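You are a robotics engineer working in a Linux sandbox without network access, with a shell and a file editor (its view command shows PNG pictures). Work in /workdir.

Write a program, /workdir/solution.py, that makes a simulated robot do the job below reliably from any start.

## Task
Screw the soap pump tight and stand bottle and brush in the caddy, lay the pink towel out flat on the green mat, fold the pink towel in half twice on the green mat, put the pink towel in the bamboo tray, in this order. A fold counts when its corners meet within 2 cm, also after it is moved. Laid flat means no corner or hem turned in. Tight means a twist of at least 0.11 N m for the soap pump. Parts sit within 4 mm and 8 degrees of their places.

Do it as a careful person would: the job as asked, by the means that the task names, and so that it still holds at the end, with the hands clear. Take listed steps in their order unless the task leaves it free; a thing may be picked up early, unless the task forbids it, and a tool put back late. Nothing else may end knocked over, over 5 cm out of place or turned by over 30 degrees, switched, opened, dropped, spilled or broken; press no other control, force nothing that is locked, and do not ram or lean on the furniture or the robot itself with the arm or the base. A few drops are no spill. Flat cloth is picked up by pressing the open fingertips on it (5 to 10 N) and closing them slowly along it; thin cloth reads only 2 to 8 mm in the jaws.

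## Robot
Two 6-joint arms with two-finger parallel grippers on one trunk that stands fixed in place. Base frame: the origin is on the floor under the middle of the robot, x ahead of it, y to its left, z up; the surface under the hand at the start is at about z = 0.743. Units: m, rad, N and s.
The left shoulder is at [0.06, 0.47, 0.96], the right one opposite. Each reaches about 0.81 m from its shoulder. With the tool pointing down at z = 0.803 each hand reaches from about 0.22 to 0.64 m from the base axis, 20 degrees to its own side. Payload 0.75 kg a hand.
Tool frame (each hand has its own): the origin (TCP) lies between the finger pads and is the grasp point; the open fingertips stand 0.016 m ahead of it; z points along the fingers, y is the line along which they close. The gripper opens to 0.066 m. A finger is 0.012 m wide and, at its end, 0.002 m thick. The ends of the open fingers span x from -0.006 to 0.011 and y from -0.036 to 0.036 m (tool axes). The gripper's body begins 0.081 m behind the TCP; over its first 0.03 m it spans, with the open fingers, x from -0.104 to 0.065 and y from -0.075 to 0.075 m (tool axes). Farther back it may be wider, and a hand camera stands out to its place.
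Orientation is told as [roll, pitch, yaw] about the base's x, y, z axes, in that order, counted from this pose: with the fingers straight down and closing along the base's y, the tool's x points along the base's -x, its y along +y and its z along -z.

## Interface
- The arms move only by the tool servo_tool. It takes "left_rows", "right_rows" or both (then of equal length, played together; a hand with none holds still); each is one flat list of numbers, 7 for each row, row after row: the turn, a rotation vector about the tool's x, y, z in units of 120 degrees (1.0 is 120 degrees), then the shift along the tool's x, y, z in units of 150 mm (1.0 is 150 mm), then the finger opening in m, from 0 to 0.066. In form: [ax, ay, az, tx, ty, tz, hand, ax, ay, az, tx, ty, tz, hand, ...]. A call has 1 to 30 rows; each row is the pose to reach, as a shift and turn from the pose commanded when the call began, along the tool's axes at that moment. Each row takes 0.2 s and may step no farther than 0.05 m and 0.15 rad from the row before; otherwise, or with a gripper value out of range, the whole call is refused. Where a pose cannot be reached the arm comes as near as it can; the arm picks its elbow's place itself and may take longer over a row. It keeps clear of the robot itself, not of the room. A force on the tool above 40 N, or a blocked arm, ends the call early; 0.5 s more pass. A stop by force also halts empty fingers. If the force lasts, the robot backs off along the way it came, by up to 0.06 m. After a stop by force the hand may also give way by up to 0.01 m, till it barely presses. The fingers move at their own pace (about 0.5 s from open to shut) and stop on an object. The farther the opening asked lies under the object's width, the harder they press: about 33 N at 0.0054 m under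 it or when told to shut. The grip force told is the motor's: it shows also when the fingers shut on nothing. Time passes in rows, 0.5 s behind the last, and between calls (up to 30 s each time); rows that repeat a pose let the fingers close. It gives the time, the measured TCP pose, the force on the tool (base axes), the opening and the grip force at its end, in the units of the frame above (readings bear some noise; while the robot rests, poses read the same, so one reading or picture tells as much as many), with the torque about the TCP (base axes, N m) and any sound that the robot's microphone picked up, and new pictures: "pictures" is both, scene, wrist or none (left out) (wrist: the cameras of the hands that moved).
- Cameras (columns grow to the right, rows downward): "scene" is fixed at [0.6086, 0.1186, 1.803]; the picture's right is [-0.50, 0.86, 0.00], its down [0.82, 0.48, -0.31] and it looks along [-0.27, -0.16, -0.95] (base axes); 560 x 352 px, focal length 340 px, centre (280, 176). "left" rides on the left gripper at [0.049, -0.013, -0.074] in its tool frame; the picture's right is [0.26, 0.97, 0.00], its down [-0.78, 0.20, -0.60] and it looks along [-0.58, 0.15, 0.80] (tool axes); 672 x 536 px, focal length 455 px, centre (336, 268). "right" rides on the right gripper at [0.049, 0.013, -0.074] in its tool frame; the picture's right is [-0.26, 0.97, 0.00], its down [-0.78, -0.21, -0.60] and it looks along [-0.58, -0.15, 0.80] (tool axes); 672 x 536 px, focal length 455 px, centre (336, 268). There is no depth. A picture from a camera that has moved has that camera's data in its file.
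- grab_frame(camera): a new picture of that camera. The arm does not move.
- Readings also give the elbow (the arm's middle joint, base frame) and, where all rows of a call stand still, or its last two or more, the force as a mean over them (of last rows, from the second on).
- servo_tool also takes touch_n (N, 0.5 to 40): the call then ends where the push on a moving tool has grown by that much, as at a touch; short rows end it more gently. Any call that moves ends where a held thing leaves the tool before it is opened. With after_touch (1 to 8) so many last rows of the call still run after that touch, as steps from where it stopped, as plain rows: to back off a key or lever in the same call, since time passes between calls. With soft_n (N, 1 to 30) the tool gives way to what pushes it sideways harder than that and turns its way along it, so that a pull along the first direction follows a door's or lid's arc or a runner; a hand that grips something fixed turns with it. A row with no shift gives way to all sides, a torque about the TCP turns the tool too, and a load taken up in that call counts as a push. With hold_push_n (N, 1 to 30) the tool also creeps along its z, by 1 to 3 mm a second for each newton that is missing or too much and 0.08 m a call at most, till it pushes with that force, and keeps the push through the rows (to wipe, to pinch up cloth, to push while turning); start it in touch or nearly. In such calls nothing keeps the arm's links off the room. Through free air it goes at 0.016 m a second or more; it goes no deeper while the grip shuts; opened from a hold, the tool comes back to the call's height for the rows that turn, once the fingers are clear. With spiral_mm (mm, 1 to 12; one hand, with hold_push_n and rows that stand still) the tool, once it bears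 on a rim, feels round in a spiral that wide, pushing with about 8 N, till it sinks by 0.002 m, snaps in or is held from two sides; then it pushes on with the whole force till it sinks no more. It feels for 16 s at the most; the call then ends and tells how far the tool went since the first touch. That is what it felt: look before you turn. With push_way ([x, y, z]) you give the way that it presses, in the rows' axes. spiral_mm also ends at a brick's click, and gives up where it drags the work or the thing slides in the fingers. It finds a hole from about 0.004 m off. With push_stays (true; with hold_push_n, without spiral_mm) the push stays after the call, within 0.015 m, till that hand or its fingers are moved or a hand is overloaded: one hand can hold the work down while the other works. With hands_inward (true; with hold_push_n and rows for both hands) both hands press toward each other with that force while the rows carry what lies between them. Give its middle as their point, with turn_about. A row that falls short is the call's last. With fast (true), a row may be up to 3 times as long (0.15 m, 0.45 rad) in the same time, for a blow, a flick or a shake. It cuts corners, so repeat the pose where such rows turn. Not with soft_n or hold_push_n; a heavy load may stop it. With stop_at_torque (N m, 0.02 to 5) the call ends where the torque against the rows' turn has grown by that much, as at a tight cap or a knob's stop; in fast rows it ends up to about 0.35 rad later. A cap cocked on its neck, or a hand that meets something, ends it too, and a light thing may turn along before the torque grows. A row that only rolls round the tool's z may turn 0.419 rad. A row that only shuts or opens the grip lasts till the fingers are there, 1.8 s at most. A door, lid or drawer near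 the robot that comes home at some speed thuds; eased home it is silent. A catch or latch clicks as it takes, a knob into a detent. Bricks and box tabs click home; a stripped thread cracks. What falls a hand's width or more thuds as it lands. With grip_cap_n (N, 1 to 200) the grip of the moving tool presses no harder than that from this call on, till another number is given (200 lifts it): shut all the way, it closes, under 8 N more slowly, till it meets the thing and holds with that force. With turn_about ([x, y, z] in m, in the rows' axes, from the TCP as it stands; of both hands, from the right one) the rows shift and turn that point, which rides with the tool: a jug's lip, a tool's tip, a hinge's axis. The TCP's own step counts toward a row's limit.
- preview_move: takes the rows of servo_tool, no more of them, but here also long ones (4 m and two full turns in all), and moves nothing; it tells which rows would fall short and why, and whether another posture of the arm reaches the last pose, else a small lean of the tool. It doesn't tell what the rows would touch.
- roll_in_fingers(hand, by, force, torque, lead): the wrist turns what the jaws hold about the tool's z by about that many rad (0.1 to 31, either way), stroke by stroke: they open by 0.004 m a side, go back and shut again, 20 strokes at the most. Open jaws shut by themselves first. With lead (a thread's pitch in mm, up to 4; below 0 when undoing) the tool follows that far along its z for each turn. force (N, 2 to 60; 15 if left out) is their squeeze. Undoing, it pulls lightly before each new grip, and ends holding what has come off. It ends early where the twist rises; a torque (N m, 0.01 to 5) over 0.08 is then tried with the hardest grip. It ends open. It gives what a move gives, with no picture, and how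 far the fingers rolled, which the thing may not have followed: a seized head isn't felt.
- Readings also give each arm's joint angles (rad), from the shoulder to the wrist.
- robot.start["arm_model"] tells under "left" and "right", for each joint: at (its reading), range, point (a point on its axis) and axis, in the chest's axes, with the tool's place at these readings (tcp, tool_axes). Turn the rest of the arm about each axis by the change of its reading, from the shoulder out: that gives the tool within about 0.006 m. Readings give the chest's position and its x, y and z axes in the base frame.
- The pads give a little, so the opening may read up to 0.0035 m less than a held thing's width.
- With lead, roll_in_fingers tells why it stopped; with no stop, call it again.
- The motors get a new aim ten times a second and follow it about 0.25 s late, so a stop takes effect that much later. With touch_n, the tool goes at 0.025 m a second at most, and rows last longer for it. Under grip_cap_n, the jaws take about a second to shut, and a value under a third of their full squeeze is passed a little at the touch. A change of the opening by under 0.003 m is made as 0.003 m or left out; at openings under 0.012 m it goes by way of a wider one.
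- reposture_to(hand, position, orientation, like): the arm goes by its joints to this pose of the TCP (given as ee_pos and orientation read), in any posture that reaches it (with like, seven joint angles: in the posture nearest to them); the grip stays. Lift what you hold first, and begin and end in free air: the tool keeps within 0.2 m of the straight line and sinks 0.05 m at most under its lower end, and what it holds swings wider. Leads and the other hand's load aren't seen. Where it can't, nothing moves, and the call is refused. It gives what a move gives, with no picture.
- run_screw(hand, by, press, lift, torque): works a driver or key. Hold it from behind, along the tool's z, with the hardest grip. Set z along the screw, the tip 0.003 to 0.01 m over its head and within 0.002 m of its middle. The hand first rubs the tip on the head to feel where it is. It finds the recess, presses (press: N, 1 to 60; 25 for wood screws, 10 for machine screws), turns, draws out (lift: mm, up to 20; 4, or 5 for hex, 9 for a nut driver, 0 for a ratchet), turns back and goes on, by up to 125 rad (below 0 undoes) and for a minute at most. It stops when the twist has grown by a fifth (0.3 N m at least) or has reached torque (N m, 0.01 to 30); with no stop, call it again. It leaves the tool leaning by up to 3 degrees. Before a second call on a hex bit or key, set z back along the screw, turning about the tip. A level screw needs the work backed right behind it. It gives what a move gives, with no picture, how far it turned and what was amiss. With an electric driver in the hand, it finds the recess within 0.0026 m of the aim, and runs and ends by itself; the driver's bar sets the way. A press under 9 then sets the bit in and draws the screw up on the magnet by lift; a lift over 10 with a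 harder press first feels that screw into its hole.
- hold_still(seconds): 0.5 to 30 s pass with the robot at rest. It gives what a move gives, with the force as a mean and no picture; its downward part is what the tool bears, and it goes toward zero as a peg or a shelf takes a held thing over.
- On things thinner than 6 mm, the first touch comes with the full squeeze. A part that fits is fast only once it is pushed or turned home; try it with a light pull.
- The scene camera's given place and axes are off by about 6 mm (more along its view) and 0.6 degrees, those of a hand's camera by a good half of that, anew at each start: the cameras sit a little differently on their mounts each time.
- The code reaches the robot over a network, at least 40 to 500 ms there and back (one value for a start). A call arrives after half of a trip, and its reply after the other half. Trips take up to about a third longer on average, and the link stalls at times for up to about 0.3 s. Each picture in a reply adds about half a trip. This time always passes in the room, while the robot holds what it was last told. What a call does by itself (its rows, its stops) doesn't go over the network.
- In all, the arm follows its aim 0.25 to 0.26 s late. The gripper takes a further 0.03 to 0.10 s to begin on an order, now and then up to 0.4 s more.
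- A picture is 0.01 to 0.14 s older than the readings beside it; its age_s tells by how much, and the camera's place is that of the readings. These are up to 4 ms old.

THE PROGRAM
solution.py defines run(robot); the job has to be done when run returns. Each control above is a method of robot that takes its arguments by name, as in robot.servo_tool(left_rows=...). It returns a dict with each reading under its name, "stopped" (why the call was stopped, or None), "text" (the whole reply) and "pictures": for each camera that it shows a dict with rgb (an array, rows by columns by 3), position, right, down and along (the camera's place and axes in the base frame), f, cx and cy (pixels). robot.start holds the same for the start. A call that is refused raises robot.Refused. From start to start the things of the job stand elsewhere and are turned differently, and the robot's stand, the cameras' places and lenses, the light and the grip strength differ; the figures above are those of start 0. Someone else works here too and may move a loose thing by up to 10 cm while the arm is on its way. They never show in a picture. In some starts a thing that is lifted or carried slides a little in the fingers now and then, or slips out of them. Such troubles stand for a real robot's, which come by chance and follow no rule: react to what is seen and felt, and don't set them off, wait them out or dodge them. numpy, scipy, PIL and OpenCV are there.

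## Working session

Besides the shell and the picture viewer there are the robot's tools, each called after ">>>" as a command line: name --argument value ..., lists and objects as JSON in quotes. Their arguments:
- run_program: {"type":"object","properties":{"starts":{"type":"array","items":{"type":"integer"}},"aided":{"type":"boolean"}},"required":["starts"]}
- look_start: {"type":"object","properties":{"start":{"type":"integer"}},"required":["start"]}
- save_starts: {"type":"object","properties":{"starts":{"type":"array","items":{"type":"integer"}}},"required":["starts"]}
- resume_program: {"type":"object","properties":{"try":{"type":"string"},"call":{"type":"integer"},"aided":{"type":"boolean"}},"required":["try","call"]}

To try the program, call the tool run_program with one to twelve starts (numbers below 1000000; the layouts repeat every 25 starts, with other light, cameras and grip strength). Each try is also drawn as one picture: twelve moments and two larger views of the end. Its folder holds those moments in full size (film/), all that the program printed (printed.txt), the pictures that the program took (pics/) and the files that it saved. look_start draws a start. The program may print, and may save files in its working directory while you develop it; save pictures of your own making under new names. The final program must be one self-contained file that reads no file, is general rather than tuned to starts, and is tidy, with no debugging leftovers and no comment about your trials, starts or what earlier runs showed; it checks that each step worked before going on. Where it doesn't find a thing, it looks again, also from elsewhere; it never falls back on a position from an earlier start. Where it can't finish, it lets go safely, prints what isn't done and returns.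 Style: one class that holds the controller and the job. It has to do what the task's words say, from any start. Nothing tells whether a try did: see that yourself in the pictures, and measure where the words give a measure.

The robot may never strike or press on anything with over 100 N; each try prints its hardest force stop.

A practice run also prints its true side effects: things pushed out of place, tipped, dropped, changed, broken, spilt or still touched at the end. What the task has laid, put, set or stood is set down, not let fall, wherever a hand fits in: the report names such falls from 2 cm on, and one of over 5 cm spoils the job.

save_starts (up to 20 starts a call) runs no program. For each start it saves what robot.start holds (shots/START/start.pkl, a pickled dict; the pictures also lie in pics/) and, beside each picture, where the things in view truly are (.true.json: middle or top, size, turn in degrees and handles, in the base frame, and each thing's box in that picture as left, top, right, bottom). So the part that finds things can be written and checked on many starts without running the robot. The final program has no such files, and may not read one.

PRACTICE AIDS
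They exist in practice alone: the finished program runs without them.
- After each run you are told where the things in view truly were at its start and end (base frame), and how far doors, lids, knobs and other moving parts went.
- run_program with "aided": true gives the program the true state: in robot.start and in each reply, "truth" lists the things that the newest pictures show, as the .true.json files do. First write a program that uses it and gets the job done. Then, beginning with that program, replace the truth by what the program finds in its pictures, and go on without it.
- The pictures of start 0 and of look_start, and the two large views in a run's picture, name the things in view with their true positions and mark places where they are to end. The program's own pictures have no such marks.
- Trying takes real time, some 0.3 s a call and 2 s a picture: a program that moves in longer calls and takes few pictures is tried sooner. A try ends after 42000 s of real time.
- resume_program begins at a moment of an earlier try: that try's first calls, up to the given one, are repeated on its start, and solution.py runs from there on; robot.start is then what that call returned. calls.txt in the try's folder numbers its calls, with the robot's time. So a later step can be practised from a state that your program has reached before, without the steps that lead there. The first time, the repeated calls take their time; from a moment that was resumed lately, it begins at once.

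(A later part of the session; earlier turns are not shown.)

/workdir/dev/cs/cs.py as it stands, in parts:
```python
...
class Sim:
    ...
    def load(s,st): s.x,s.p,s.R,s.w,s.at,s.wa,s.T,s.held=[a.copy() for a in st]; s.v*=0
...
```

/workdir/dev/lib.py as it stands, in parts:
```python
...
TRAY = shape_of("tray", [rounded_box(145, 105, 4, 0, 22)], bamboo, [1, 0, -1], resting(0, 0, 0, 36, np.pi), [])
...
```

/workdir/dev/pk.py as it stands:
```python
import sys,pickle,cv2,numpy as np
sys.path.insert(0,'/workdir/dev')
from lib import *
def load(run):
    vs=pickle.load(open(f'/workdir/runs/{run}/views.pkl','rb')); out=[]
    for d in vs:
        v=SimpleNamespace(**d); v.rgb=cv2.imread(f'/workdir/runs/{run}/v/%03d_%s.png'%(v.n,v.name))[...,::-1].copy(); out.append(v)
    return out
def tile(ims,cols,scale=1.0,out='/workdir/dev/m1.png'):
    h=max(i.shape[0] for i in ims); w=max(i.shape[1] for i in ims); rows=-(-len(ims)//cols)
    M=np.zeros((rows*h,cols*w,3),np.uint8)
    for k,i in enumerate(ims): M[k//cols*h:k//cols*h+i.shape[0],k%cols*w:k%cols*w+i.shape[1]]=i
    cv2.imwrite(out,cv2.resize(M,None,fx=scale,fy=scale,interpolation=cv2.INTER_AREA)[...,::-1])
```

```bash
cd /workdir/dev
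cat > /tmp/f3.py <<'E'
import re,glob,sys,numpy as np,ast
f=lambda a:str(np.int32(np.round(a)).tolist()).replace(' ','')
def T(m): return (np.array(ast.literal_eval(m[m.index('[['):m.index(']]')+2])),np.array(ast.literal_eval(m[m.index('tips ')+5:m.rindex(']]')+2])),m[m.rindex('['):])
for r in sorted(glob.glob('/workdir/runs/%s_*'%sys.argv[1])):
    L=open(r+'/log.txt').read().split('\n')
    for i,l in enumerate(L):
        if '] FOLD2' in l:
            k=max(n for n in range(i) if re.search(r'\] (DRAGGED|FOLD1)',L[n]))
            seq=[T(m) for m in L[k-2:i] if 'TOWEL' in m]; C0=seq[0][0]; o=np.argsort(C0[:,1]); R=o[:2][np.argsort(C0[o[:2],2])]; Lf=o[2:][np.argsort(-C0[o[2:],2])]; o=np.r_[R,Lf]
            base=[m for m in L[k:i] if '] base' in m][0]; b=np.array(base.split('[')[2].split(']')[0].split(),float)
            cor=[m for m in L[k:i] if '] corner' in m][0]; c=np.array(cor.split('[')[2].split(']')[0].split(),float)
            print(r.split('start')[1],'seeL',f(c[:2]-C0[o[2:],:2]),'seeR',f(b[:2]-seq[2][0][o[:2],:2]),'basemove',f(seq[-1][0][o[:2],:2]-seq[2][0][o[:2],:2]),seq[1][2],' '.join(m.split('] ')[1][:14] for m in L[k:i] if '] press' in m))
            print('    L3,L4-tip grip',f(seq[1][0][o[2:]]-seq[1][1][0]),'placed',f(seq[3][0][o[2:]]-seq[3][1][0]),'end',f(seq[-1][0][o[2:]]-seq[3][1][0]),'tipz',seq[3][1][0][2]-743,'final',f(seq[-1][0][o[1:]]-seq[-1][0][o[0]]))
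E
python3 /tmp/f3.py 023;python3 /tmp/f3.py 022
```

```text
101 seeL [[-4,11],[-4,2]] seeR [[-1,-1],[-4,-3]] basemove [[0,-1],[-3,0]] [4.3, 65.9] press [1.3
    L3,L4-tip grip [[-40,14,16],[-36,20,8]] placed [[-45,-7,14],[-40,2,12]] end [[-46,-34,-9],[-43,-21,-2]] tipz 28 final [[0,3,12],[5,14,14],[8,27,21]]
102 seeL [[3,16],[0,3]] seeR [[3,-4],[2,-2]] basemove [[0,0],[0,-1]] [4.0, 65.8] press [1.2
    L3,L4-tip grip [[-57,15,3],[-46,22,4]] placed [[-60,-18,10],[-49,1,19]] end [[-63,-31,-13],[-60,-18,-3]] tipz 26 final [[1,-3,6],[-5,12,10],[-2,25,20]]
103 seeL [[-4,10],[-6,6]] seeR [[-22,-2],[-6,-2]] basemove [[0,0],[0,0]] [6.7, 65.9] press [0.8
    L3,L4-tip grip [[-53,10,25],[-36,28,-5]] placed [[-56,-9,23],[-39,27,0]] end [[-54,-46,-17],[-50,-39,-8]] tipz 28 final [[-17,0,3],[-22,-3,8],[-18,4,17]]
104 seeL [[1,8],[2,-2]] seeR [[0,-13],[-5,-9]] basemove [[0,0],[1,0]] [6.2, 66.0] press [1.3
    L3,L4-tip grip [[-52,20,22],[-36,39,1]] placed [[-51,-4,23],[-42,32,2]] end [[-54,-38,-13],[-53,-33,-4]] tipz 27 final [[6,-4,5],[1,-7,11],[2,-2,20]]
105 seeL [[-8,9],[-8,6]] seeR [[-23,-2],[-8,-4]] basemove [[0,0],[0,-1]] [5.8, 66.0] press [2.1
    L3,L4-tip grip [[-49,11,5],[-42,23,-7]] placed [[-53,-11,3],[-49,-3,1]] end [[-54,-21,-15],[-50,-10,-6]] tipz 28 final [[-15,1,8],[-23,24,10],[-19,35,19]]
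106 seeL [[3,13],[3,3]] seeR [[3,-8],[-6,-4]] basemove [[0,-1],[-2,0]] [7.3, 66.0] press [0.6
    L3,L4-tip grip [[-43,-18,34],[-49,9,23]] placed [[-61,-18,5],[-47,-7,18]] end [[-60,-27,-15],[-56,-20,-7]] tipz 27 final [[7,-3,7],[-4,11,9],[0,18,17]]
108 seeL [[-5,10],[-7,2]] seeR [[-4,-3],[-4,-3]] basemove [[0,0],[-3,-1]] [7.9, 65.5] press [0.7
    L3,L4-tip grip [[-46,9,30],[-28,37,-1]] placed [[-44,-1,32],[-37,27,1]] end [[-48,-52,-11],[-46,-46,1]] tipz 27 final [[-3,-1,7],[3,-10,13],[5,-4,25]]
109 seeL [[-7,2],[-36,-2]] seeR [[-12,-10],[-6,-2]] basemove [[0,0],[-2,0]] [6.8, 65.7] press [1.
    L3,L4-tip grip [[-51,11,28],[-12,9,-2]] placed [[-52,-2,27],[-13,7,1]] end [[-53,-38,-9],[-22,-34,2]] tipz 27 final [[-7,-8,9],[-7,-5,15],[24,-1,26]]
110 seeL [[-5,15],[-4,5]] seeR [[-9,-5],[-6,-2]] basemove [[0,0],[0,0]] [7.6, 65.9] press [0.
    L3,L4-tip grip [[-42,30,15],[-9,41,-11]] placed [[-52,-4,27],[-37,30,-1]] end [[-53,-41,-13],[-53,-37,-6]] tipz 27 final [[-3,-3,6],[-7,-2,11],[-7,2,18]]
111 seeL [[1,15],[-11,0]] seeR [[-5,-10],[-8,-6]] basemove [[0,-2],[0,-2]] [6.3, 65.7] press [4.3
    L3,L4-tip grip [[-54,9,24],[-26,30,-10]] placed [[-43,-8,33],[-31,24,6]] end [[-53,-49,-14],[-43,-36,3]] tipz 27 final [[3,-5,6],[-5,-8,10],[5,5,27]]
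109 seeL [[-5,10],[-10,0]] seeR [[-5,0],[-3,-9]] basemove [[0,0],[-1,0]] [6.8, 34.6] press [0.6
    L3,L4-tip grip [[-47,5,30],[-31,29,-2]] placed [[-49,-11,26],[-36,25,3]] end [[-47,-45,-14],[-41,-41,-2]] tipz 27 final [[-3,9,5],[3,-3,10],[9,1,22]]
110 seeL [[-14,12],[-4,6]] seeR [[-13,2],[-6,-6]] basemove [[0,-1],[-2,-1]] [6.8, 34.9] press [0.1
    L3,L4-tip grip [[-39,3,31],[-37,33,6]] placed [[-41,-9,33],[-44,24,11]] end [[-40,-51,-8],[-53,-39,-5]] tipz 27 final [[-9,8,3],[2,-5,16],[-11,7,19]]
110 seeL [[-6,10],[-6,3]] seeR [[-12,-2],[-8,-6]] basemove [[0,0],[-3,-1]] [7.9, 38.5] press [-0.1
    L3,L4-tip grip [[-44,23,24],[-17,39,3]] placed [[-48,12,21],[-36,27,-1]] end [[-54,-53,-7],[-52,-44,-4]] tipz 28 final [[-7,3,7],[-10,-14,18],[-8,-5,21]]
111 seeL [[-9,5],[-4,3]] seeR [[-9,-2],[-8,-4]] basemove [[1,-2],[0,-3]] [6.8, 35.0] press [2.2
    L3,L4-tip grip [[-41,21,18],[-38,32,-8]] placed [[-41,8,25],[-45,23,6]] end [[-46,-50,-10],[-50,-35,0]] tipz 27 final [[-2,1,5],[-1,-1,14],[-5,14,24]]
114 seeL [[1,14],[-8,4]] seeR [[-2,-1],[-7,1]] basemove [[1,-3],[-1,-6]] [4.2, 35.8] press [1.1
    L3,L4-tip grip [[-50,1,12],[-38,9,9]] placed [[-51,-14,14],[-39,-4,15]] end [[-51,-40,-17],[-40,-27,-10]] tipz 33 final [[3,-5,6],[-1,-5,13],[10,8,20]]
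115 seeL [[-3,3],[-4,8]] seeR [[-4,-4],[-13,-4]] basemove [[0,0],[-3,-1]] [4.2, 36.8] press [1.6
    L3,L4-tip grip [[-45,17,22],[-22,36,-15]] placed [[-48,-8,18],[-33,4,14]] end [[-50,-34,-10],[-44,-15,0]] tipz 27 final [[6,-1,8],[2,-5,14],[8,14,24]]
116 seeL [[-11,13],[1,4]] seeR [[0,-1],[-9,-4]] basemove [[0,0],[0,-1]] [5.0, 35.5] press [1.3
    L3,L4-tip grip [[-40,13,10],[-38,28,-2]] placed [[-41,-2,21],[-49,-7,14]] end [[-48,-38,-11],[-60,-21,-9]] tipz 28 final [[9,2,6],[9,-4,14],[-3,13,16]]
117 seeL [[8,13],[-2,-2]] seeR [[3,-9],[-3,-6]] basemove [[0,0],[-2,0]] [7.3, 34.8] press [-0.
    L3,L4-tip grip [[-62,-5,28],[-37,26,-8]] placed [[-60,-16,24],[-42,22,-1]] end [[-63,-37,-10],[-53,-35,-3]] tipz 27 final [[4,-3,7],[-4,-4,14],[6,-2,21]]
118 seeL [[-13,7],[-4,1]] seeR [[-12,-1],[-6,-5]] basemove [[-1,0],[-2,-1]] [8.8, 35.4] press [0.7
    L3,L4-tip grip [[-35,20,15],[-38,33,-7]] placed [[-36,7,21],[-42,27,9]] end [[-36,-50,-8],[-48,-39,-3]] tipz 27 final [[-6,3,4],[7,-8,16],[-5,3,21]]
3 seeL [[-9,10],[-1,2]] seeR [[-3,3],[-7,0]] basemove [[0,0],[-3,0]] [9.3, 36.5] press [0.5
    L3,L4-tip grip [[-38,21,21],[-35,35,8]] placed [[-44,7,21],[-43,25,10]] end [[-43,-61,-9],[-53,-49,-4]] tipz 27 final [[1,3,6],[9,-7,15],[-1,5,20]]
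```

```bash
cd /workdir/dev; cat > /tmp/f4.py <<'E'
import re,glob,sys,numpy as np,ast
f=lambda a:str(np.int32(np.round(a)).tolist()).replace(' ','')
def T(m): return (np.array(ast.literal_eval(m[m.index('[['):m.index(']]')+2])),np.array(ast.literal_eval(m[m.index('tips ')+5:m.rindex(']]')+2])),m[m.rindex('['):])
for r in sorted(glob.glob('/workdir/runs/%s_*'%sys.argv[1])):
    L=open(r+'/log.txt').read().split('\n'); n=0
    for i,l in enumerate(L):
        if '] FOLD2' in l: C=T(L[[k for k in range(i) if 'TOWEL' in L[k]][-1]])[0]; o=np.argsort(C[:,2]); n=0
        if re.search(r'\] (MOVED|TRAY)',l):
            k=max(n for n in range(i) if re.search(r'\] (MOVED|FOLD2)',L[n])); n+=1
            if n>int(sys.argv[2]): continue
            k0=[q for q in range(k) if 'TOWEL' in L[q]][-1]
            seq=[T(m) for m in L[k0:i] if 'TOWEL' in m]; opt=[m.split('stack ')[1] for m in L[k:i] if 'option stack' in m][0]
            print(r.split('start')[1],n,opt,seq[1][2],' '.join(m.split('] ')[1][:14] for m in L[k:i] if '] press' in m),'STOP'*any('force' in m for m in L[k:i]),'before',f(seq[0][0][o[1:]]-seq[0][0][o[0]]),'after',f(seq[-1][0][o[1:]]-seq[-1][0][o[0]]))
            print('    grip',f(seq[1][0][o]-seq[1][1][1]),'placed',f(seq[-2][0][o]-seq[-2][1][1]),'end',f(seq[-1][0][o]-seq[-2][1][1]))
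E
python3 /tmp/f4.py 023 9
```

```text
101 1 (0.066, 0.4, 0.014, 0.5, 0.0) [34.6, 8.6] press [1.7  before [[0,3,12],[5,14,14],[8,27,21]] after [[-31,-4,1],[-34,0,17],[-36,11,27]]
    grip [[-40,-26,21],[-43,-19,31],[-39,-14,32],[-38,-6,32]] placed [[-4,-35,-2],[-25,-40,3],[-41,-14,28],[-39,-5,28]] end [[-9,-44,-24],[-40,-48,-23],[-43,-44,-7],[-45,-33,3]]
101 2 (0.066, 0.5, 0.016, 0.35, 0.01) [34.6, 9.7] press [1.8  before [[-31,-4,1],[-34,0,17],[-36,11,27]] after [[-7,-4,6],[-2,8,12],[-3,18,19]]
    grip [[-15,-54,-5],[-25,-56,-2],[-49,-28,26],[-46,-18,30]] placed [[-51,-37,-3],[-58,-39,8],[-54,-21,19],[-51,-11,23]] end [[-54,-46,-23],[-61,-50,-17],[-56,-38,-11],[-57,-28,-4]]
102 1 (0.066, 0.4, 0.014, 0.5, 0.015) [34.6, 9.0] press [2.2  before [[1,-3,6],[-5,12,10],[-2,25,20]] after [[2,-8,9],[-5,8,11],[-4,22,23]]
    grip [[-50,-31,11],[-54,-21,21],[-66,-6,11],[-60,5,19]] placed [[-51,-27,11],[-49,-16,25],[-60,-4,18],[-55,4,24]] end [[-57,-49,-25],[-55,-57,-16],[-62,-41,-14],[-61,-27,-2]]
102 2 (0.066, 0.4, 0.014, 0.5, 0.0) [34.6, 8.6] press [2.1  before [[2,-8,9],[-5,8,11],[-4,22,23]] after [[-49,-24,15],[-52,-10,19],[-47,1,33]]
    grip [[-39,-41,1],[-61,-30,14],[-66,-16,12],[-62,1,18]] placed [[-11,-20,-18],[-60,-35,-1],[-65,-17,5],[-37,3,38]] end [[-6,-21,-18],[-55,-45,-3],[-58,-31,1],[-53,-20,15]]
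102 3 (0.066, 0.5, 0.016, 0.35, 0.01) [34.6, 8.6] press [2.8  before [[-49,-24,15],[-52,-10,19],[-47,1,33]] after [[-17,-20,11],[-20,-6,23],[-15,10,40]]
    grip [[-9,-36,-26],[-59,-29,19],[-60,-14,17],[-56,5,20]] placed [[-35,-34,-17],[-58,-36,10],[-59,-20,16],[-48,4,33]] end [[-36,-36,-23],[-53,-56,-12],[-56,-42,0],[-51,-26,17]]
102 4 (0.066, 0.4, 0.014, 0.5, 0.015) [34.6, 8.3] press [2.4  before [[-17,-20,11],[-20,-6,23],[-15,10,40]] after [[11,7,6],[-10,1,11],[-19,1,22]]
    grip [[-40,-40,-27],[-48,-43,-8],[-64,-16,7],[-62,-4,14]] placed [[21,-64,-11],[28,-56,4],[9,-63,7],[-3,-64,15]] end [[22,-72,-19],[33,-65,-13],[12,-71,-8],[3,-71,3]]
103 1 (0.066, 0.4, 0.014, 0.5, 0.015) [36.5, 8.4] press [2.5  before [[-17,0,3],[-22,-3,8],[-18,4,17]] after [[-15,-11,0],[-21,-12,2],[-24,-3,13]]
    grip [[-16,-29,3],[-29,-45,9],[-49,-40,22],[-48,-25,30]] placed [[-22,-28,2],[-32,-45,11],[-51,-38,24],[-51,-23,33]] end [[-28,-54,-22],[-43,-65,-22],[-49,-66,-20],[-52,-57,-9]]
103 2 (0.066, 0.4, 0.014, 0.5, 0.0) [36.5, 11.2] press [2.3  before [[-15,-11,0],[-21,-12,2],[-24,-3,13]] after [[-14,-10,-3],[-18,-20,1],[-25,-9,10]]
    grip [[-24,-35,3],[-27,-52,11],[-45,-48,22],[-57,-20,39]] placed [[-20,-28,-9],[-31,-41,-18],[-53,-39,18],[-58,-15,37]] end [[-31,-35,-19],[-45,-45,-22],[-49,-55,-18],[-56,-44,-9]]
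103 3 (0.066, 0.5, 0.016, 0.35, 0.01) [36.5, 11.8] press [2.4  before [[-14,-10,-3],[-18,-20,1],[-25,-9,10]] after [[47,-177,-11],[12,-190,-11],[10,-186,-3]]
    grip [[-30,-26,-12],[-35,-42,-12],[-46,-41,6],[-54,-28,21]] placed [[-62,153,-11],[-15,-27,-21],[-53,-32,1],[-57,-23,14]] end [[-63,150,-10],[-16,-27,-21],[-51,-40,-21],[-53,-36,-13]]
104 1 (0.066, 0.4, 0.014, 0.5, 0.0) [36.4, 8.5] press [0.4  before [[6,-4,5],[1,-7,11],[2,-2,20]] after [[5,-16,1],[1,-19,7],[0,-15,18]]
    grip [[-27,-37,-8],[-23,-39,-1],[-45,-37,24],[-53,-21,33]] placed [[-44,-22,-14],[-30,-32,-14],[-54,-30,23],[-53,-19,34]] end [[-49,-25,-17],[-44,-41,-16],[-48,-44,-10],[-49,-40,1]]
105 1 (0.066, 0.5, 0.016, 0.35, 0.01) [36.4, 9.0] press [3.1  before [[-15,1,8],[-23,24,10],[-19,35,19]] after [[-22,-9,0],[-30,5,3],[-31,18,12]]
    grip [[-14,-25,6],[-29,-35,21],[-42,-16,25],[-39,2,28]] placed [[-21,-21,1],[-33,-33,9],[-45,-8,23],[-42,2,24]] end [[-18,-39,-22],[-40,-48,-22],[-48,-34,-19],[-49,-21,-10]]
106 1 (0.066, 0.4, 0.014, 0.5, 0.015) [36.3, 9.2] press [3.1  before [[7,-3,7],[-4,11,9],[0,18,17]] after [[4,-10,5],[-9,-1,9],[-12,9,16]]
    grip [[-41,-32,4],[-34,-31,14],[-60,-27,8],[-60,-9,17]] placed [[-43,-32,-6],[-33,-35,4],[-62,-24,12],[-60,-9,19]] end [[-55,-42,-25],[-51,-52,-20],[-64,-43,-16],[-67,-33,-9]]
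106 2 (0.066, 0.4, 0.014, 0.5, 0.0) [36.3, 9.0] press [3.5  before [[4,-10,5],[-9,-1,9],[-12,9,16]] after [[3,-14,3],[-10,-8,8],[-14,-1,17]]
    grip [[-39,-28,-2],[-29,-33,2],[-55,-30,17],[-64,-16,20]] placed [[-44,-24,-13],[-32,-31,-11],[-60,-32,6],[-64,-20,15]] end [[-56,-31,-21],[-53,-45,-18],[-66,-39,-13],[-70,-32,-4]]
106 3 (0.066, 0.5, 0.016, 0.35, 0.01) [36.3, 8.8] press [3.8  before [[3,-14,3],[-10,-8,8],[-14,-1,17]] after [[4,-14,1],[-8,-11,9],[-12,-8,17]]
    grip [[-45,-27,0],[-33,-33,3],[-53,-31,19],[-60,-16,29]] placed [[-40,-31,-8],[-28,-35,-4],[-53,-36,14],[-60,-24,23]] end [[-49,-38,-23],[-45,-52,-22],[-57,-49,-14],[-61,-46,-6]]
106 4 (0.066, 0.4, 0.014, 0.5, 0.015) [36.3, 9.9] press [3.4  before [[4,-14,1],[-8,-11,9],[-12,-8,17]] after [[15,3,2],[10,-10,9],[6,-14,16]]
    grip [[-42,-27,2],[-31,-31,-5],[-50,-32,29],[-52,-21,40]] placed [[25,-39,5],[29,-28,-4],[28,-50,28],[11,-54,40]] end [[53,-40,-24],[68,-37,-22],[63,-50,-15],[59,-54,-8]]
108 1 (0.066, 0.5, 0.016, 0.35, 0.01) [37.4, 8.6] press [1.8  before [[-3,-1,7],[3,-10,13],[5,-4,25]] after [[-4,-1,6],[1,-13,10],[-3,-5,21]]
    grip [[-40,-37,7],[-57,-19,7],[-48,-22,29],[-45,-1,42]] placed [[-47,-30,-10],[-53,-26,4],[-51,-17,28],[-48,2,39]] end [[-52,-35,-22],[-56,-36,-16],[-51,-48,-12],[-55,-40,-1]]
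109 1 (0.066, 0.4, 0.014, 0.5, 0.015) [36.5, 8.7] press [2.1  before [[-7,-8,9],[-7,-5,15],[24,-1,26]] after [[-21,-15,0],[-23,-13,6],[2,-7,27]]
    grip [[-38,-15,-2],[-34,-40,-2],[-51,-29,31],[-22,-9,39]] placed [[-29,-37,-11],[-29,-44,0],[-47,-37,29],[-23,-11,40]] end [[-25,-49,-23],[-46,-64,-23],[-48,-62,-17],[-23,-56,4]]
110 1 (0.066, 0.4, 0.014, 0.5, 0.0) [37.4, 9.4] press [1.7  before [[-3,-3,6],[-7,-2,11],[-7,2,18]] after [[-6,-18,0],[-14,-18,8],[-17,-15,15]]
    grip [[-27,-30,4],[-32,-37,19],[-47,-16,40],[-45,-5,45]] placed [[-31,-32,-14],[-29,-41,-2],[-47,-31,30],[-49,-18,40]] end [[-33,-39,-22],[-39,-57,-22],[-47,-57,-14],[-50,-54,-7]]
110 2 (0.066, 0.5, 0.016, 0.35, 0.01) [37.4, 11.2] press [2.3  before [[-6,-18,0],[-14,-18,8],[-17,-15,15]] after [[-10,-16,0],[-20,-14,5],[-3,-63,0]]
    grip [[-34,-23,2],[-32,-37,-4],[-44,-39,13],[-54,-28,28]] placed [[-34,-25,-4],[-30,-39,-6],[-45,-41,11],[-56,-30,23]] end [[-30,-44,-23],[-40,-60,-23],[-50,-58,-18],[-33,-107,-23]]
110 3 (0.066, 0.4, 0.014, 0.5, 0.015) [37.4, 7.6] press [1.4  before [[-10,-16,0],[-20,-14,5],[-3,-63,0]] after [[-12,-14,0],[93,112,10],[-3,-38,0]]
    grip [[-44,-13,-42],[-51,-31,-42],[-61,-31,-38],[-17,-47,-14]] placed [[-46,-15,-22],[-57,-30,-22],[47,97,-12],[-25,-44,-8]] end [[-46,-15,-22],[-58,-29,-22],[47,97,-12],[-49,-53,-22]]
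111 1 (0.066, 0.4, 0.014, 0.5, 0.0) [36.3, 11.0] press [3.3  before [[3,-5,6],[-5,-8,10],[5,5,27]] after [[5,-4,5],[-6,-3,5],[-4,12,20]]
    grip [[-25,-39,-16],[-32,-35,14],[-57,-22,30],[-43,5,42]] placed [[-25,-36,-22],[-31,-37,11],[-56,-25,28],[-45,2,39]] end [[-52,-51,-22],[-47,-55,-17],[-58,-54,-17],[-56,-39,-2]]
111 2 (0.066, 0.5, 0.016, 0.35, 0.01) [36.3, 10.8] press [3.1  before [[5,-4,5],[-6,-3,5],[-4,12,20]] after [[6,-3,6],[-6,-1,5],[-4,14,21]]
    grip [[-27,-37,-21],[-36,-34,11],[-55,-26,28],[-46,2,38]] placed [[-17,-38,-19],[-36,-34,14],[-57,-18,31],[-44,7,39]] end [[-43,-50,-19],[-37,-53,-13],[-49,-51,-14],[-47,-36,2]]
111 3 (0.066, 0.4, 0.014, 0.5, 0.015) [36.3, 10.6] press [3.5  before [[6,-3,6],[-6,-1,5],[-4,14,21]] after [[10,-4,6],[-1,1,8],[2,18,18]]
    grip [[-20,-43,-14],[-29,-36,19],[-48,-22,41],[-41,3,40]] placed [[-19,-43,-17],[-28,-37,18],[-47,-23,39],[-41,5,39]] end [[-48,-64,-24],[-38,-68,-18],[-49,-63,-16],[-46,-46,-6]]
111 4 (0.066, 0.4, 0.014, 0.5, 0.0) [36.3, 9.9] press [3.2  before [[10,-4,6],[-1,1,8],[2,18,18]] after [[41,-16,3],[36,-28,8],[21,-24,29]]
    grip [[-42,-35,-6],[-37,-30,0],[-61,-20,21],[-51,13,29]] placed [[18,-27,-20],[29,-35,-3],[13,-60,35],[-9,-50,35]] end [[22,-29,-21],[63,-45,-18],[58,-57,-13],[43,-53,8]]
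```

```bash
cd /workdir; ls runs | tr '\n' ' '; ls dev/exp dev dev/old 2>/dev/null; for r in runs/01[5-9]_* runs/020_*; do echo == $r; grep -iE "FOLD|FLAT|TRAY|MOVED|STOW" $r/printed.txt | cut -c1-200 | head -8; done
```

```text
002_start1 004_start0 005_start0 005_start1 006_start0 006_start1 007_start0 007_start1 008_start0 008_start1 008_start2 008_start3 008_start4 008_start5 009_start0 009_start1 009_start5 010_start0 010_start1 010_start2 010_start3 010_start4 010_start5 011_start0 012_start0 013_start0 013_start1 013_start10 013_start11 013_start2 013_start3 013_start4 013_start5 013_start6 013_start7 013_start8 013_start9 014_start11 014_start2 014_start5 014_start9 015_start0 015_start1 015_start11 015_start2 015_start36 015_start9 016_start0 016_start1 016_start11 016_start2 016_start36 016_start9 017_start0 017_start1 017_start100 017_start101 017_start102 017_start103 017_start104 017_start105 017_start106 017_start107 017_start36 017_start9 018_start101 019_start102 020_start0 020_start1 020_start100 020_start101 020_start102 020_start103 020_start104 020_start105 020_start106 020_start107 020_start108 020_start9 021_start100 021_start101 021_start102 021_start103 021_start104 021_start105 021_start106 021_start107 021_start108 021_start3 021_start4 021_start6 022_start109 022_start110 022_start111 022_start112 022_start113 022_start114 022_start115 022_start116 022_start117 022_start118 022_start12 022_start3 023_start100 023_start101 023_start102 023_start103 023_start104 023_start105 023_start106 023_start107 023_start108 023_start109 023_start110 023_start111 dev:
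__pycache__
base.py
build.sh
cal
cal_poses.pkl
calib.py
cs
design.py
devbase.py
ed.py
exp
fing.py
gen_cal.py
kin.py
lib.py
m1.png
m2.png
mock.py
mont.py
old_towel.py
old_towel5.py
old_towel6.py
pk.py
src
t1.py
t2.py
t3.py
t4.py
t5.py

dev/exp:
cal.py
pin.py
pm1.py
pm2.py
pm3.py
tw1.py
tw2.py
tw3.py
tw4.py
tw5.py
tw6.py
tw7.py
tw8.py
== runs/015_start0
== runs/015_start1
== runs/015_start11
== runs/015_start2
== runs/015_start36
== runs/015_start9
== runs/016_start0
== runs/016_start1
== runs/016_start11
== runs/016_start2
== runs/016_start36
== runs/016_start9
== runs/017_start0
== runs/017_start1
== runs/017_start100
[611.2 r7348] FLAT 0.97
[643.9 r7489] FOLD [[471, 191, 746], [473, 193, 751], [465, -242, 752], [481, -242, 746]]
[695.3 r7782] FOLD [[457, 86, 746], [458, 89, 751], [449, 34, 746], [428, 81, 746]]
[751.6 r8119] TRAY [[248, -304, 749], [258, -300, 760], [296, -399, 749], [252, -345, 749]]
== runs/017_start101
[238.1 r3198] FLAT 0.95
[272.3 r3549] FOLD [[477, 187, 753], [463, 185, 760], [464, -247, 752], [476, -246, 746]]
[314.9 r3895] FOLD [[402, 59, 745], [465, 83, 770], [445, 78, 746], [400, 14, 745]]
[360.6 r4324] TRAY [[197, -473, 769], [280, -333, 771], [297, -333, 749], [289, -438, 749]]
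== runs/017_start102
[241.6 r2948] FLAT 0.96
[268.7 r3191] FOLD [[462, 186, 746], [458, 194, 752], [455, -234, 751], [407, -189, 746]]
[308.0 r3513] FOLD [[450, 64, 751], [444, 71, 756], [463, 22, 746], [445, 77, 749]]
[355.2 r3936] TRAY [[272, -335, 754], [270, -335, 760], [326, -399, 749], [244, -354, 753]]
== runs/017_start103
[241.8 r3020] FLAT 0.97
== runs/017_start104
[972.4 r10702] FLAT 0.95
[1004.4 r10889] FOLD [[454, -246, 753], [469, -244, 746], [466, 191, 748], [459, 190, 754]]
[1058.0 r11223] FOLD [[460, 42, 746], [443, 75, 746], [439, 88, 749], [440, 83, 756]]
[1109.4 r11546] TRAY [[406, -329, 749], [331, -309, 749], [320, -306, 753], [323, -313, 759]]
== runs/017_start105
[392.5 r4540] FLAT 0.94
[420.1 r4807] FOLD [[470, 193, 752], [483, 190, 749], [487, -242, 746], [449, -239, 760]]
[467.0 r5166] FOLD [[468, 62, 749], [456, 88, 750], [455, 39, 746], [424, 37, 746]]
[517.4 r5529] TRAY [[267, -323, 749], [233, -354, 762], [272, -344, 749], [293, -366, 749]]
== runs/017_start106
[241.9 r2519] FLAT 0.93
== runs/017_start107
[429.9 r6217] FLAT 0.95
== runs/017_start36
== runs/017_start9
== runs/018_start101
== runs/019_start102
== runs/020_start0
== runs/020_start1
== runs/020_start100
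[201.6 r2461] FLAT 0.93
[234.2 r2705] FOLD1 [[-8, 5, 13], [-43, -1, 6]]
[263.3 r2862] FOLD1 [[-8, 5, 14], [-44, 0, 3]]
[299.4 r3110] FOLD2 49.7 [[0, 0, 0], [-11, 7, 2], [-19, 1, 6], [24, 26, 11]]
[350.3 r3403] TRAY 179.0 [[0, 0, 0], [0, -7, 5], [0, -10, 11], [-178, 9, 48]]
== runs/020_start101
[389.8 r4054] FLAT 0.97
[411.8 r4270] FOLD1 [[-3, 14, 10], [-24, -2, 13]]
== runs/020_start102
[278.8 r3351] FLAT 0.91
[302.7 r3498] FOLD1 [[-41, 17, 1], [-2, -5, 18]]
[342.0 r3724] FOLD2 61.6 [[40, -17, 0], [0, 0, 0], [0, 17, 3], [7, 35, 21]]
[383.3 r4003] TRAY 398.9 [[0, 0, 0], [18, -40, 10], [287, -277, 18], [297, -262, 40]]
== runs/020_start103
[162.5 r1779] FLAT 0.97
[195.8 r2081] FOLD1 [[-8, 2, 5], [-17, -7, 7]]
[222.4 r2262] FOLD1 [[-10, 1, 5], [-26, -7, 6]]
[255.3 r2589] FOLD2 30.4 [[0, 0, 0], [-11, -6, 4], [4, -6, 13], [-25, -15, 14]]
[297.5 r2857] TRAY 225.3 [[0, 0, 0], [-10, 20, 4], [1, -12, 17], [-210, 67, 35]]
== runs/020_start104
== runs/020_start105
== runs/020_start106
[311.4 r3276] FLAT 0.97
[335.4 r3414] FOLD1 [[-9, -3, 18], [-10, -4, 17]]
[358.7 r3543] FOLD1 [[-8, -3, 20], [-7, -5, 17]]
[387.6 r3724] FOLD2 29.1 [[0, 0, 0], [-9, 7, 15], [-14, 12, 17], [-8, 28, 23]]
[426.1 r3979] TRAY 201.3 [[0, 0, 0], [-4, -5, 3], [-195, -50, 14], [-156, -37, 48]]
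== runs/020_start107
[181.5 r2110] FLAT 1.0
[208.4 r2366] FOLD1 [[5, 9, 23], [4, -10, 20]]
[251.4 r2654] FOLD2 13.6 [[0, 0, 0], [0, 4, 13], [5, 1, 17], [8, 11, 26]]
[290.3 r2885] TRAY 149.5 [[0, 0, 0], [144, -25, 1], [148, -21, 5], [132, -27, 14]]
[343.5 r3360] RETRY the towel could not be moved
== runs/020_start108
[406.1 r4069] FLAT 0.99
[430.2 r4296] FOLD1 [[-13, 17, 18], [-3, -7, 14]]
== runs/020_start9
```

```bash
cd /workdir/runs; for r in 023_*; do grep -B3 -iE "force|reach|left the|blocked" $r/log.txt | grep -v TOWEL | cut -c1-230 | sed "s/^/${r:9} /"; done | grep -v "^... --" | head -70; python3 - <<'E'
import pickle
s=pickle.load(open('/workdir/shots/0/start.pkl','rb')); print(s['arm_model']['left']['range'])
E
grep -n "def has_room" -A22 /workdir/dev/src/m_things.py
```

```text
101 [280.4] sheet [426.9  -6.  743. ] [302.9 437.2] area 0.994 [1.57 1.6  1.7  1.71] [True, True] True
101 [287.9] press [-1.2 -1.3] rise [-5.7 -5.7] [[-0.4, 0.8, 4.5], [0.1, -2.5, 4.4]] F [5, 6]
101 [289.4] left 12 at [542.4 190.5 767.3] err [26.2 -1.4  9.8] F [-13.9, 6.8, 2.3] w 27.0 stopped in row 5 (right hand): the force on the tool passed its limit at 40 N (the readings are from after the stop); the commanded pose is now
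101 [289.4] right 12 at [ 545.6 -202.5  767.1] err [24.6 -0.1  9.6] F [-16.8, -8.4, 2.7] w 25.6 stopped in row 5 (right hand): the force on the tool passed its limit at 40 N (the readings are from after the stop); the commanded pose i
101 [391.5] DRAGGED [[1, -2, 19], [0, -9, 14]]
101 [402.6] corner [247.8 196.4 743. ]
101 [407.2] press [1.3] rise [-1.9] [[-0.9, 1.3, 3.2]] F [18]
101 [408.8] left 12 at [307.  182.9 763.6] err [-0.2 27.6 -3.8] F [3.1, -3.9, 3.3] w 25.6 stopped in row 5 (left hand): the force on the tool passed its limit at 53 N (the readings are from after the stop); the commanded pose is now t
102 [354.3] DRAGGED [[0, -6, 5], [-3, -13, 10]]
102 [365.7] corner [271.4 215.7 743. ]
102 [370.9] press [1.2] rise [-1.9] [[1.0, 5.6, 3.1]] F [18]
102 [372.3] left 12 at [328.2 201.3 765.6] err [ 1.3 28.6 -2.6] F [-0.2, -1.8, -0.4] w 32.2 stopped in row 4 (left hand): the force on the tool passed its limit at 53 N (the readings are from after the stop); the commanded pose is now
103 [110.3] press [-0.  -1.6] rise [-2.6 -2.5] [[-0.1, 0.3, 2.6], [1.5, 0.2, 0.9]] F [19, 2]
103 [111.3] press [ 0.  -0.4] rise [-2.6 -4.1] [[-0.0, 0.2, 2.6], [1.6, 0.1, 2.1]] F [16, 8]
103 [113.4] left 12 at [293.5 159.7 761.7] err [-11.9  -5.3  -0.1] F [2.9, -3.2, 4.0] w 14.3 stopped in row 7 (right hand): the force on the tool passed its limit at 40 N (the readings are from after the stop); the commanded pose is n
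103 [113.4] right 12 at [ 264.5 -197.3  760. ] err [-28.9   2.    0.1] F [-4.4, 0.7, 10.0] w 43.1 stopped in row 7 (right hand): the force on the tool passed its limit at 40 N (the readings are from after the stop); the commanded pose
105 [255.0] LAB (0.042, 0.035, 0.011, 1.0) [4.2, 3.7] held [[6, 18, 0], [6, -12, 3]] end [[-33, 17, -2], [-38, -14, -2]] z [10, 9] rest [-11, -14]
105 [255.0] option lab (0.054, 0.045, 0.009)
105 [261.4] press [ 0.9 -0.7] rise [-3.2 -3. ] [[1.3, -0.6, 4.1], [0.0, -0.5, 2.4]] F [4, 4]
105 [263.3] left 12 at [538.1 184.3 771. ] err [19.4 -3.8  8.9] F [-14.8, 9.7, 0.7] w 21.5 stopped in row 6 (right hand): the force on the tool passed its limit at 40 N (the readings are from after the stop); the commanded pose is now
105 [263.3] right 12 at [ 540.8 -204.6  764.6] err [26.6 -0.7  3.9] F [-10.1, -5.3, 2.9] w 19.2 stopped in row 6 (right hand): the force on the tool passed its limit at 40 N (the readings are from after the stop); the commanded pose i
105 [492.8] DRAGGED [[-16, 1, 10], [1, -3, 18]]
105 [505.9] corner [244.5 180.4 743. ]
105 [511.5] press [2.1] rise [-2.] [[0.8, 3.2, 4.1]] F [23]
105 [512.6] left 12 at [305.3 173.6 767. ] err [-0.5 31.3 -1.2] F [0.0, -0.6, 1.1] w 46.5 stopped in row 2 (left hand): the force on the tool passed its limit at 51 N (the readings are from after the stop); the commanded pose is now t
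107 [419.2] LAB (0.042, 0.035, 0.011, 1.0) [4.9, 4.2] held [[3, 16, 2], [4, -14, 1]] end [[-31, 14, 1], [-31, -16, -1]] z [14, 11] rest [-8, -8]
107 [419.2] option lab (0.054, 0.045, 0.009)
107 [425.1] press [ 1.  -0.6] rise [-3.  -3.3] [[3.1, -1.5, 3.9], [-5.7, -2.2, 2.8]] F [0, 12]
107 [426.9] left 12 at [538.5 226.3 769. ] err [18.6 -2.2  6.6] F [-12.4, 6.2, 1.5] w 19.8 stopped in row 6 (right hand): the force on the tool passed its limit at 40 N (the readings are from after the stop); the commanded pose is now
107 [426.9] right 12 at [ 546.  -167.8  767.1] err [26.1 -1.1  6. ] F [-17.5, -9.2, 1.0] w 19.0 stopped in row 6 (right hand): the force on the tool passed its limit at 40 N (the readings are from after the stop); the commanded pose i
107 [478.5] press [-2.   3.8] rise [-5.3 -5.6] [[-0.2, -1.4, 3.3], [-1.7, -0.9, 9.4]] F [9, 13]
107 [479.4] press [-0.2 -0. ] rise [-7.4 -1.9] [[0.0, -1.3, 5.1], [-1.3, -0.8, 5.6]] F [10, 9]
107 [481.0] left 12 at [540.9 218.9 764.2] err [28.1 -1.9  7.4] F [-11.7, 5.3, 1.4] w 25.0 stopped in row 5 (left hand): the force on the tool passed its limit at 40 N (the readings are from after the stop); the commanded pose is now 
107 [481.0] right 12 at [ 523.6 -174.   767.2] err [19.9 -0.5  4.7] F [-14.5, -8.1, 1.0] w 27.0 stopped in row 5 (left hand): the force on the tool passed its limit at 40 N (the readings are from after the stop); the commanded pose is
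108 [321.3] option lab (0.054, 0.045, 0.013)
108 [327.3] press [-1.2 -0.7] rise [-3.2 -2.9] [[1.2, 1.1, 2.0], [2.8, 0.5, 2.3]] F [3, 2]
108 [328.2] press [-1.  -0.7] rise [-4.3 -3.6] [[2.1, 0.4, 2.1], [2.5, 0.2, 2.3]] F [8, 1]
108 [329.7] left 12 at [544.4 179.2 769.9] err [31.6 -1.5 10.9] F [-16.2, 8.8, 1.5] w 31.3 stopped in row 4 (right hand): the force on the tool passed its limit at 40 N (the readings are from after the stop); the commanded pose is now
108 [329.7] right 12 at [ 540.1 -214.5  763.7] err [29.1  0.8  3.6] F [-12.4, -4.8, 1.6] w 30.2 stopped in row 4 (right hand): the force on the tool passed its limit at 40 N (the readings are from after the stop); the commanded pose i
109 [ 89.9] flap left [364.7 -87.3   0. ] [ 0.893  0.45  -0.   ]
109 [ 93.4] press [3.1] rise [-6.5] [[0.4, -3.0, 9.6]] F [6]
109 [ 97.5] width [4.6] [[-0.3, -1.0, 1.4]]
109 [102.3] left 16 at [ 594.2  185.2 1060.4] err [-0.4  2.6  3.4] F [-10.5, 5.2, -6.4] w 4.2 stopped in row 18 (right hand): the held thing left the tool; the commanded pose is now the measured one
109 [102.3] right 16 at [ 595.5 -204.3 1058.5] err [-2.5  3.6  1.2] F [-8.6, -4.2, -5.5] w 0.0 stopped in row 18 (right hand): the held thing left the tool; the commanded pose is now the measured one
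109 [254.3] LAB (0.042, 0.035, 0.011, 0.55) [4.2, 4.2] held [[4, 18, 0], [0, -15, 2]] end [[-33, 15, -3], [-36, -13, -2]] z [8, 9] rest [-9, -7]
109 [254.3] option lab (0.054, 0.045, 0.009)
109 [259.7] press [ 1.  -1.2] rise [-5.9 -5.4] [[1.6, 0.2, 6.9], [1.1, -0.9, 4.2]] F [-5, 5]
109 [261.2] left 12 at [538.4 175.7 764.6] err [20.4 -0.6  5. ] F [-11.7, 7.2, 0.8] w 26.2 stopped in row 5 (right hand): the force on the tool passed its limit at 40 N (the readings are from after the stop); the commanded pose is now
109 [261.2] right 12 at [ 543.6 -215.5  763.1] err [28.5 -1.4  5.3] F [-13.3, -6.0, 2.0] w 22.0 stopped in row 5 (right hand): the force on the tool passed its limit at 40 N (the readings are from after the stop); the commanded pose i
109 [297.8] LAB (0.054, 0.03, 0.01, 0.55) [3.8, 8.7] held [[4, 11, 3], [2, -9, -2]] end [[-36, 14, -2], [-46, -8, 4]] z [9, 15] rest [-3, -8]
109 [297.8] option lab (0.054, 0.045, 0.013)
109 [303.4] press [-1.9  0.8] rise [-5.8 -5.2] [[-1.5, -1.7, 3.9], [6.6, 2.9, 6.0]] F [9, 3]
109 [304.9] left 12 at [543.  175.9 766.5] err [25.8 -4.2  9.8] F [-9.2, 5.5, 1.5] w 25.1 stopped in row 5 (left hand): the force on the tool passed its limit at 40 N (the readings are from after the stop); the commanded pose is now t
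109 [304.9] right 12 at [ 523.9 -211.7  766.2] err [20.2  3.3  6.2] F [-14.6, -7.0, 1.0] w 22.4 stopped in row 5 (left hand): the force on the tool passed its limit at 40 N (the readings are from after the stop); the commanded pose is
110 [ 95.2] sheet [389.8 -25.2 743. ] [298.6 434.1] area 0.964 [1.73 1.66 1.9  2.18] [True, False] False
110 [102.7] left 2 at [270.5 174.7 766. ] err [-1.7  2.9  6.4] F [-4.6, 5.1, 4.2] w 54.0 out of reach
110 [102.7] right 2 at [ 252.4 -204.8  772.9] err [-2.4  1.9 13.3] F [0.2, 1.8, 3.9] w 54.0 out of reach
110 [207.4] press [-2.3 -0.6] rise [-3.1 -2.9] [[2.1, 0.1, 0.8], [4.0, 0.3, 2.3]] F [2, 1]
110 [208.2] press [-0.2 -1.9] rise [-5.4 -3.5] [[2.1, -0.3, 2.9], [3.3, 0.1, 1.0]] F [-3, 4]
110 [209.1] press [0.5 0.5] rise [-5.5 -5.4] [[1.7, -0.1, 3.6], [2.8, -0.1, 3.4]] F [0, 2]
110 [210.5] left 12 at [538.7 179.7 762.4] err [31.   0.1  3. ] F [-5.1, 1.6, 0.7] w 32.8 stopped in row 4 (right hand): the force on the tool passed its limit at 40 N (the readings are from after the stop); the commanded pose is now 
110 [210.5] right 12 at [ 538.  -212.9  765.2] err [32.9  0.3  5.7] F [-13.9, -6.3, 2.1] w 46.1 stopped in row 4 (right hand): the force on the tool passed its limit at 40 N (the readings are from after the stop); the commanded pose i
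111 [132.3] flap right [ 305.3 -131.3    0. ] [ 0.9765  0.2154 -0.    ]
111 [136.2] press [1.9] rise [-3.5] [[-0.4, -0.5, 5.4]] F [16]
111 [138.2] right 12 at [ 337.5 -120.2  763.2] err [-15.   -2.8   0.4] F [0.7, 2.4, 1.3] w 27.4 stopped in row 5 (right hand): the held thing left the tool; the commanded pose is now the measured one
[[-3.05433, 3.05433], [-1.81514, 1.22173], [0.0, 0.0], [0.03491, 3.10669], [-3.05433, 3.05433], [-1.8326, 2.19911], [-3.05433, 3.05433]]
55:    def has_room(self, position, axes, opening, shape, margin, hand="left"):
56-        """Whether a hand can come to a pose from above without touching anything but a thing."""
57-        if not all(self.within_reach(hand, position + rise * UP, axes) for rise in (0, 0.035)):
58-            return False
59-        points, columns = placed((position, axes), gripper_points(opening)), self.columns(shape)
60-        beside = norm(points[:, None, :2] - columns[:, :2]) - columns[:, 3]
61-        platform = np.maximum(points[:, 0] - PLATFORM_X, points[:, 2] - PLATFORM_Z)
62-        own_base = norm((points - self.arm[hand].links.shoulder)[:, :2]) - BASE_RADIUS
63-        return (np.all(np.maximum(beside, 2 * (points[:, 2:] - columns[:, 2])) > margin)
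64-                and min(platform.min(), own_base.min()) > margin
65-                and points[:, 2].min() > ground_height(self.mat, position) + 0.001)
66-
67-    def upright_grips(self, shape, feet, grip, opening):
68-        """Tool poses with one common lean that hold a round thing standing at each of several places."""
69-        for margin in (0.014, 0.007, 0.0):
70-            for lean in np.radians(sorted(range(-32, 53, 4), key=lambda lean: abs(lean - 1))):
71-                poses = []
72-                for foot in feet:
73-                    frames = (tool_axes(self.outward("left", foot) + spin, lean)
74-                              for spin in np.radians(sorted(range(-135, 136, 15), key=abs)))
75-                    options = ((foot + grip[0] * UP - axes @ [PAD_X, 0, grip[1]], axes) for axes in frames)
76-                    poses.append(next((pose for pose in options if self.has_room(*pose, opening, shape, margin)), None))
77-                if all(poses):
```

```bash
cd /workdir/dev; python3 /tmp/v.py 023 "state fold1_" 0 hand 4 1.15 340; cp m1.png m2.png;  python3 /tmp/v.py 023 "state fold1_" 1 hand 4 1.15 340; python3 -c "
import cv2,numpy as np
a=cv2.imread('m2.png');b=cv2.imread('m1.png');cv2.imwrite('m1.png',cv2.resize(np.vstack([a,b]),None,fx=.8,fy=.8,interpolation=cv2.INTER_AREA))"
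```

```text
11
11
```

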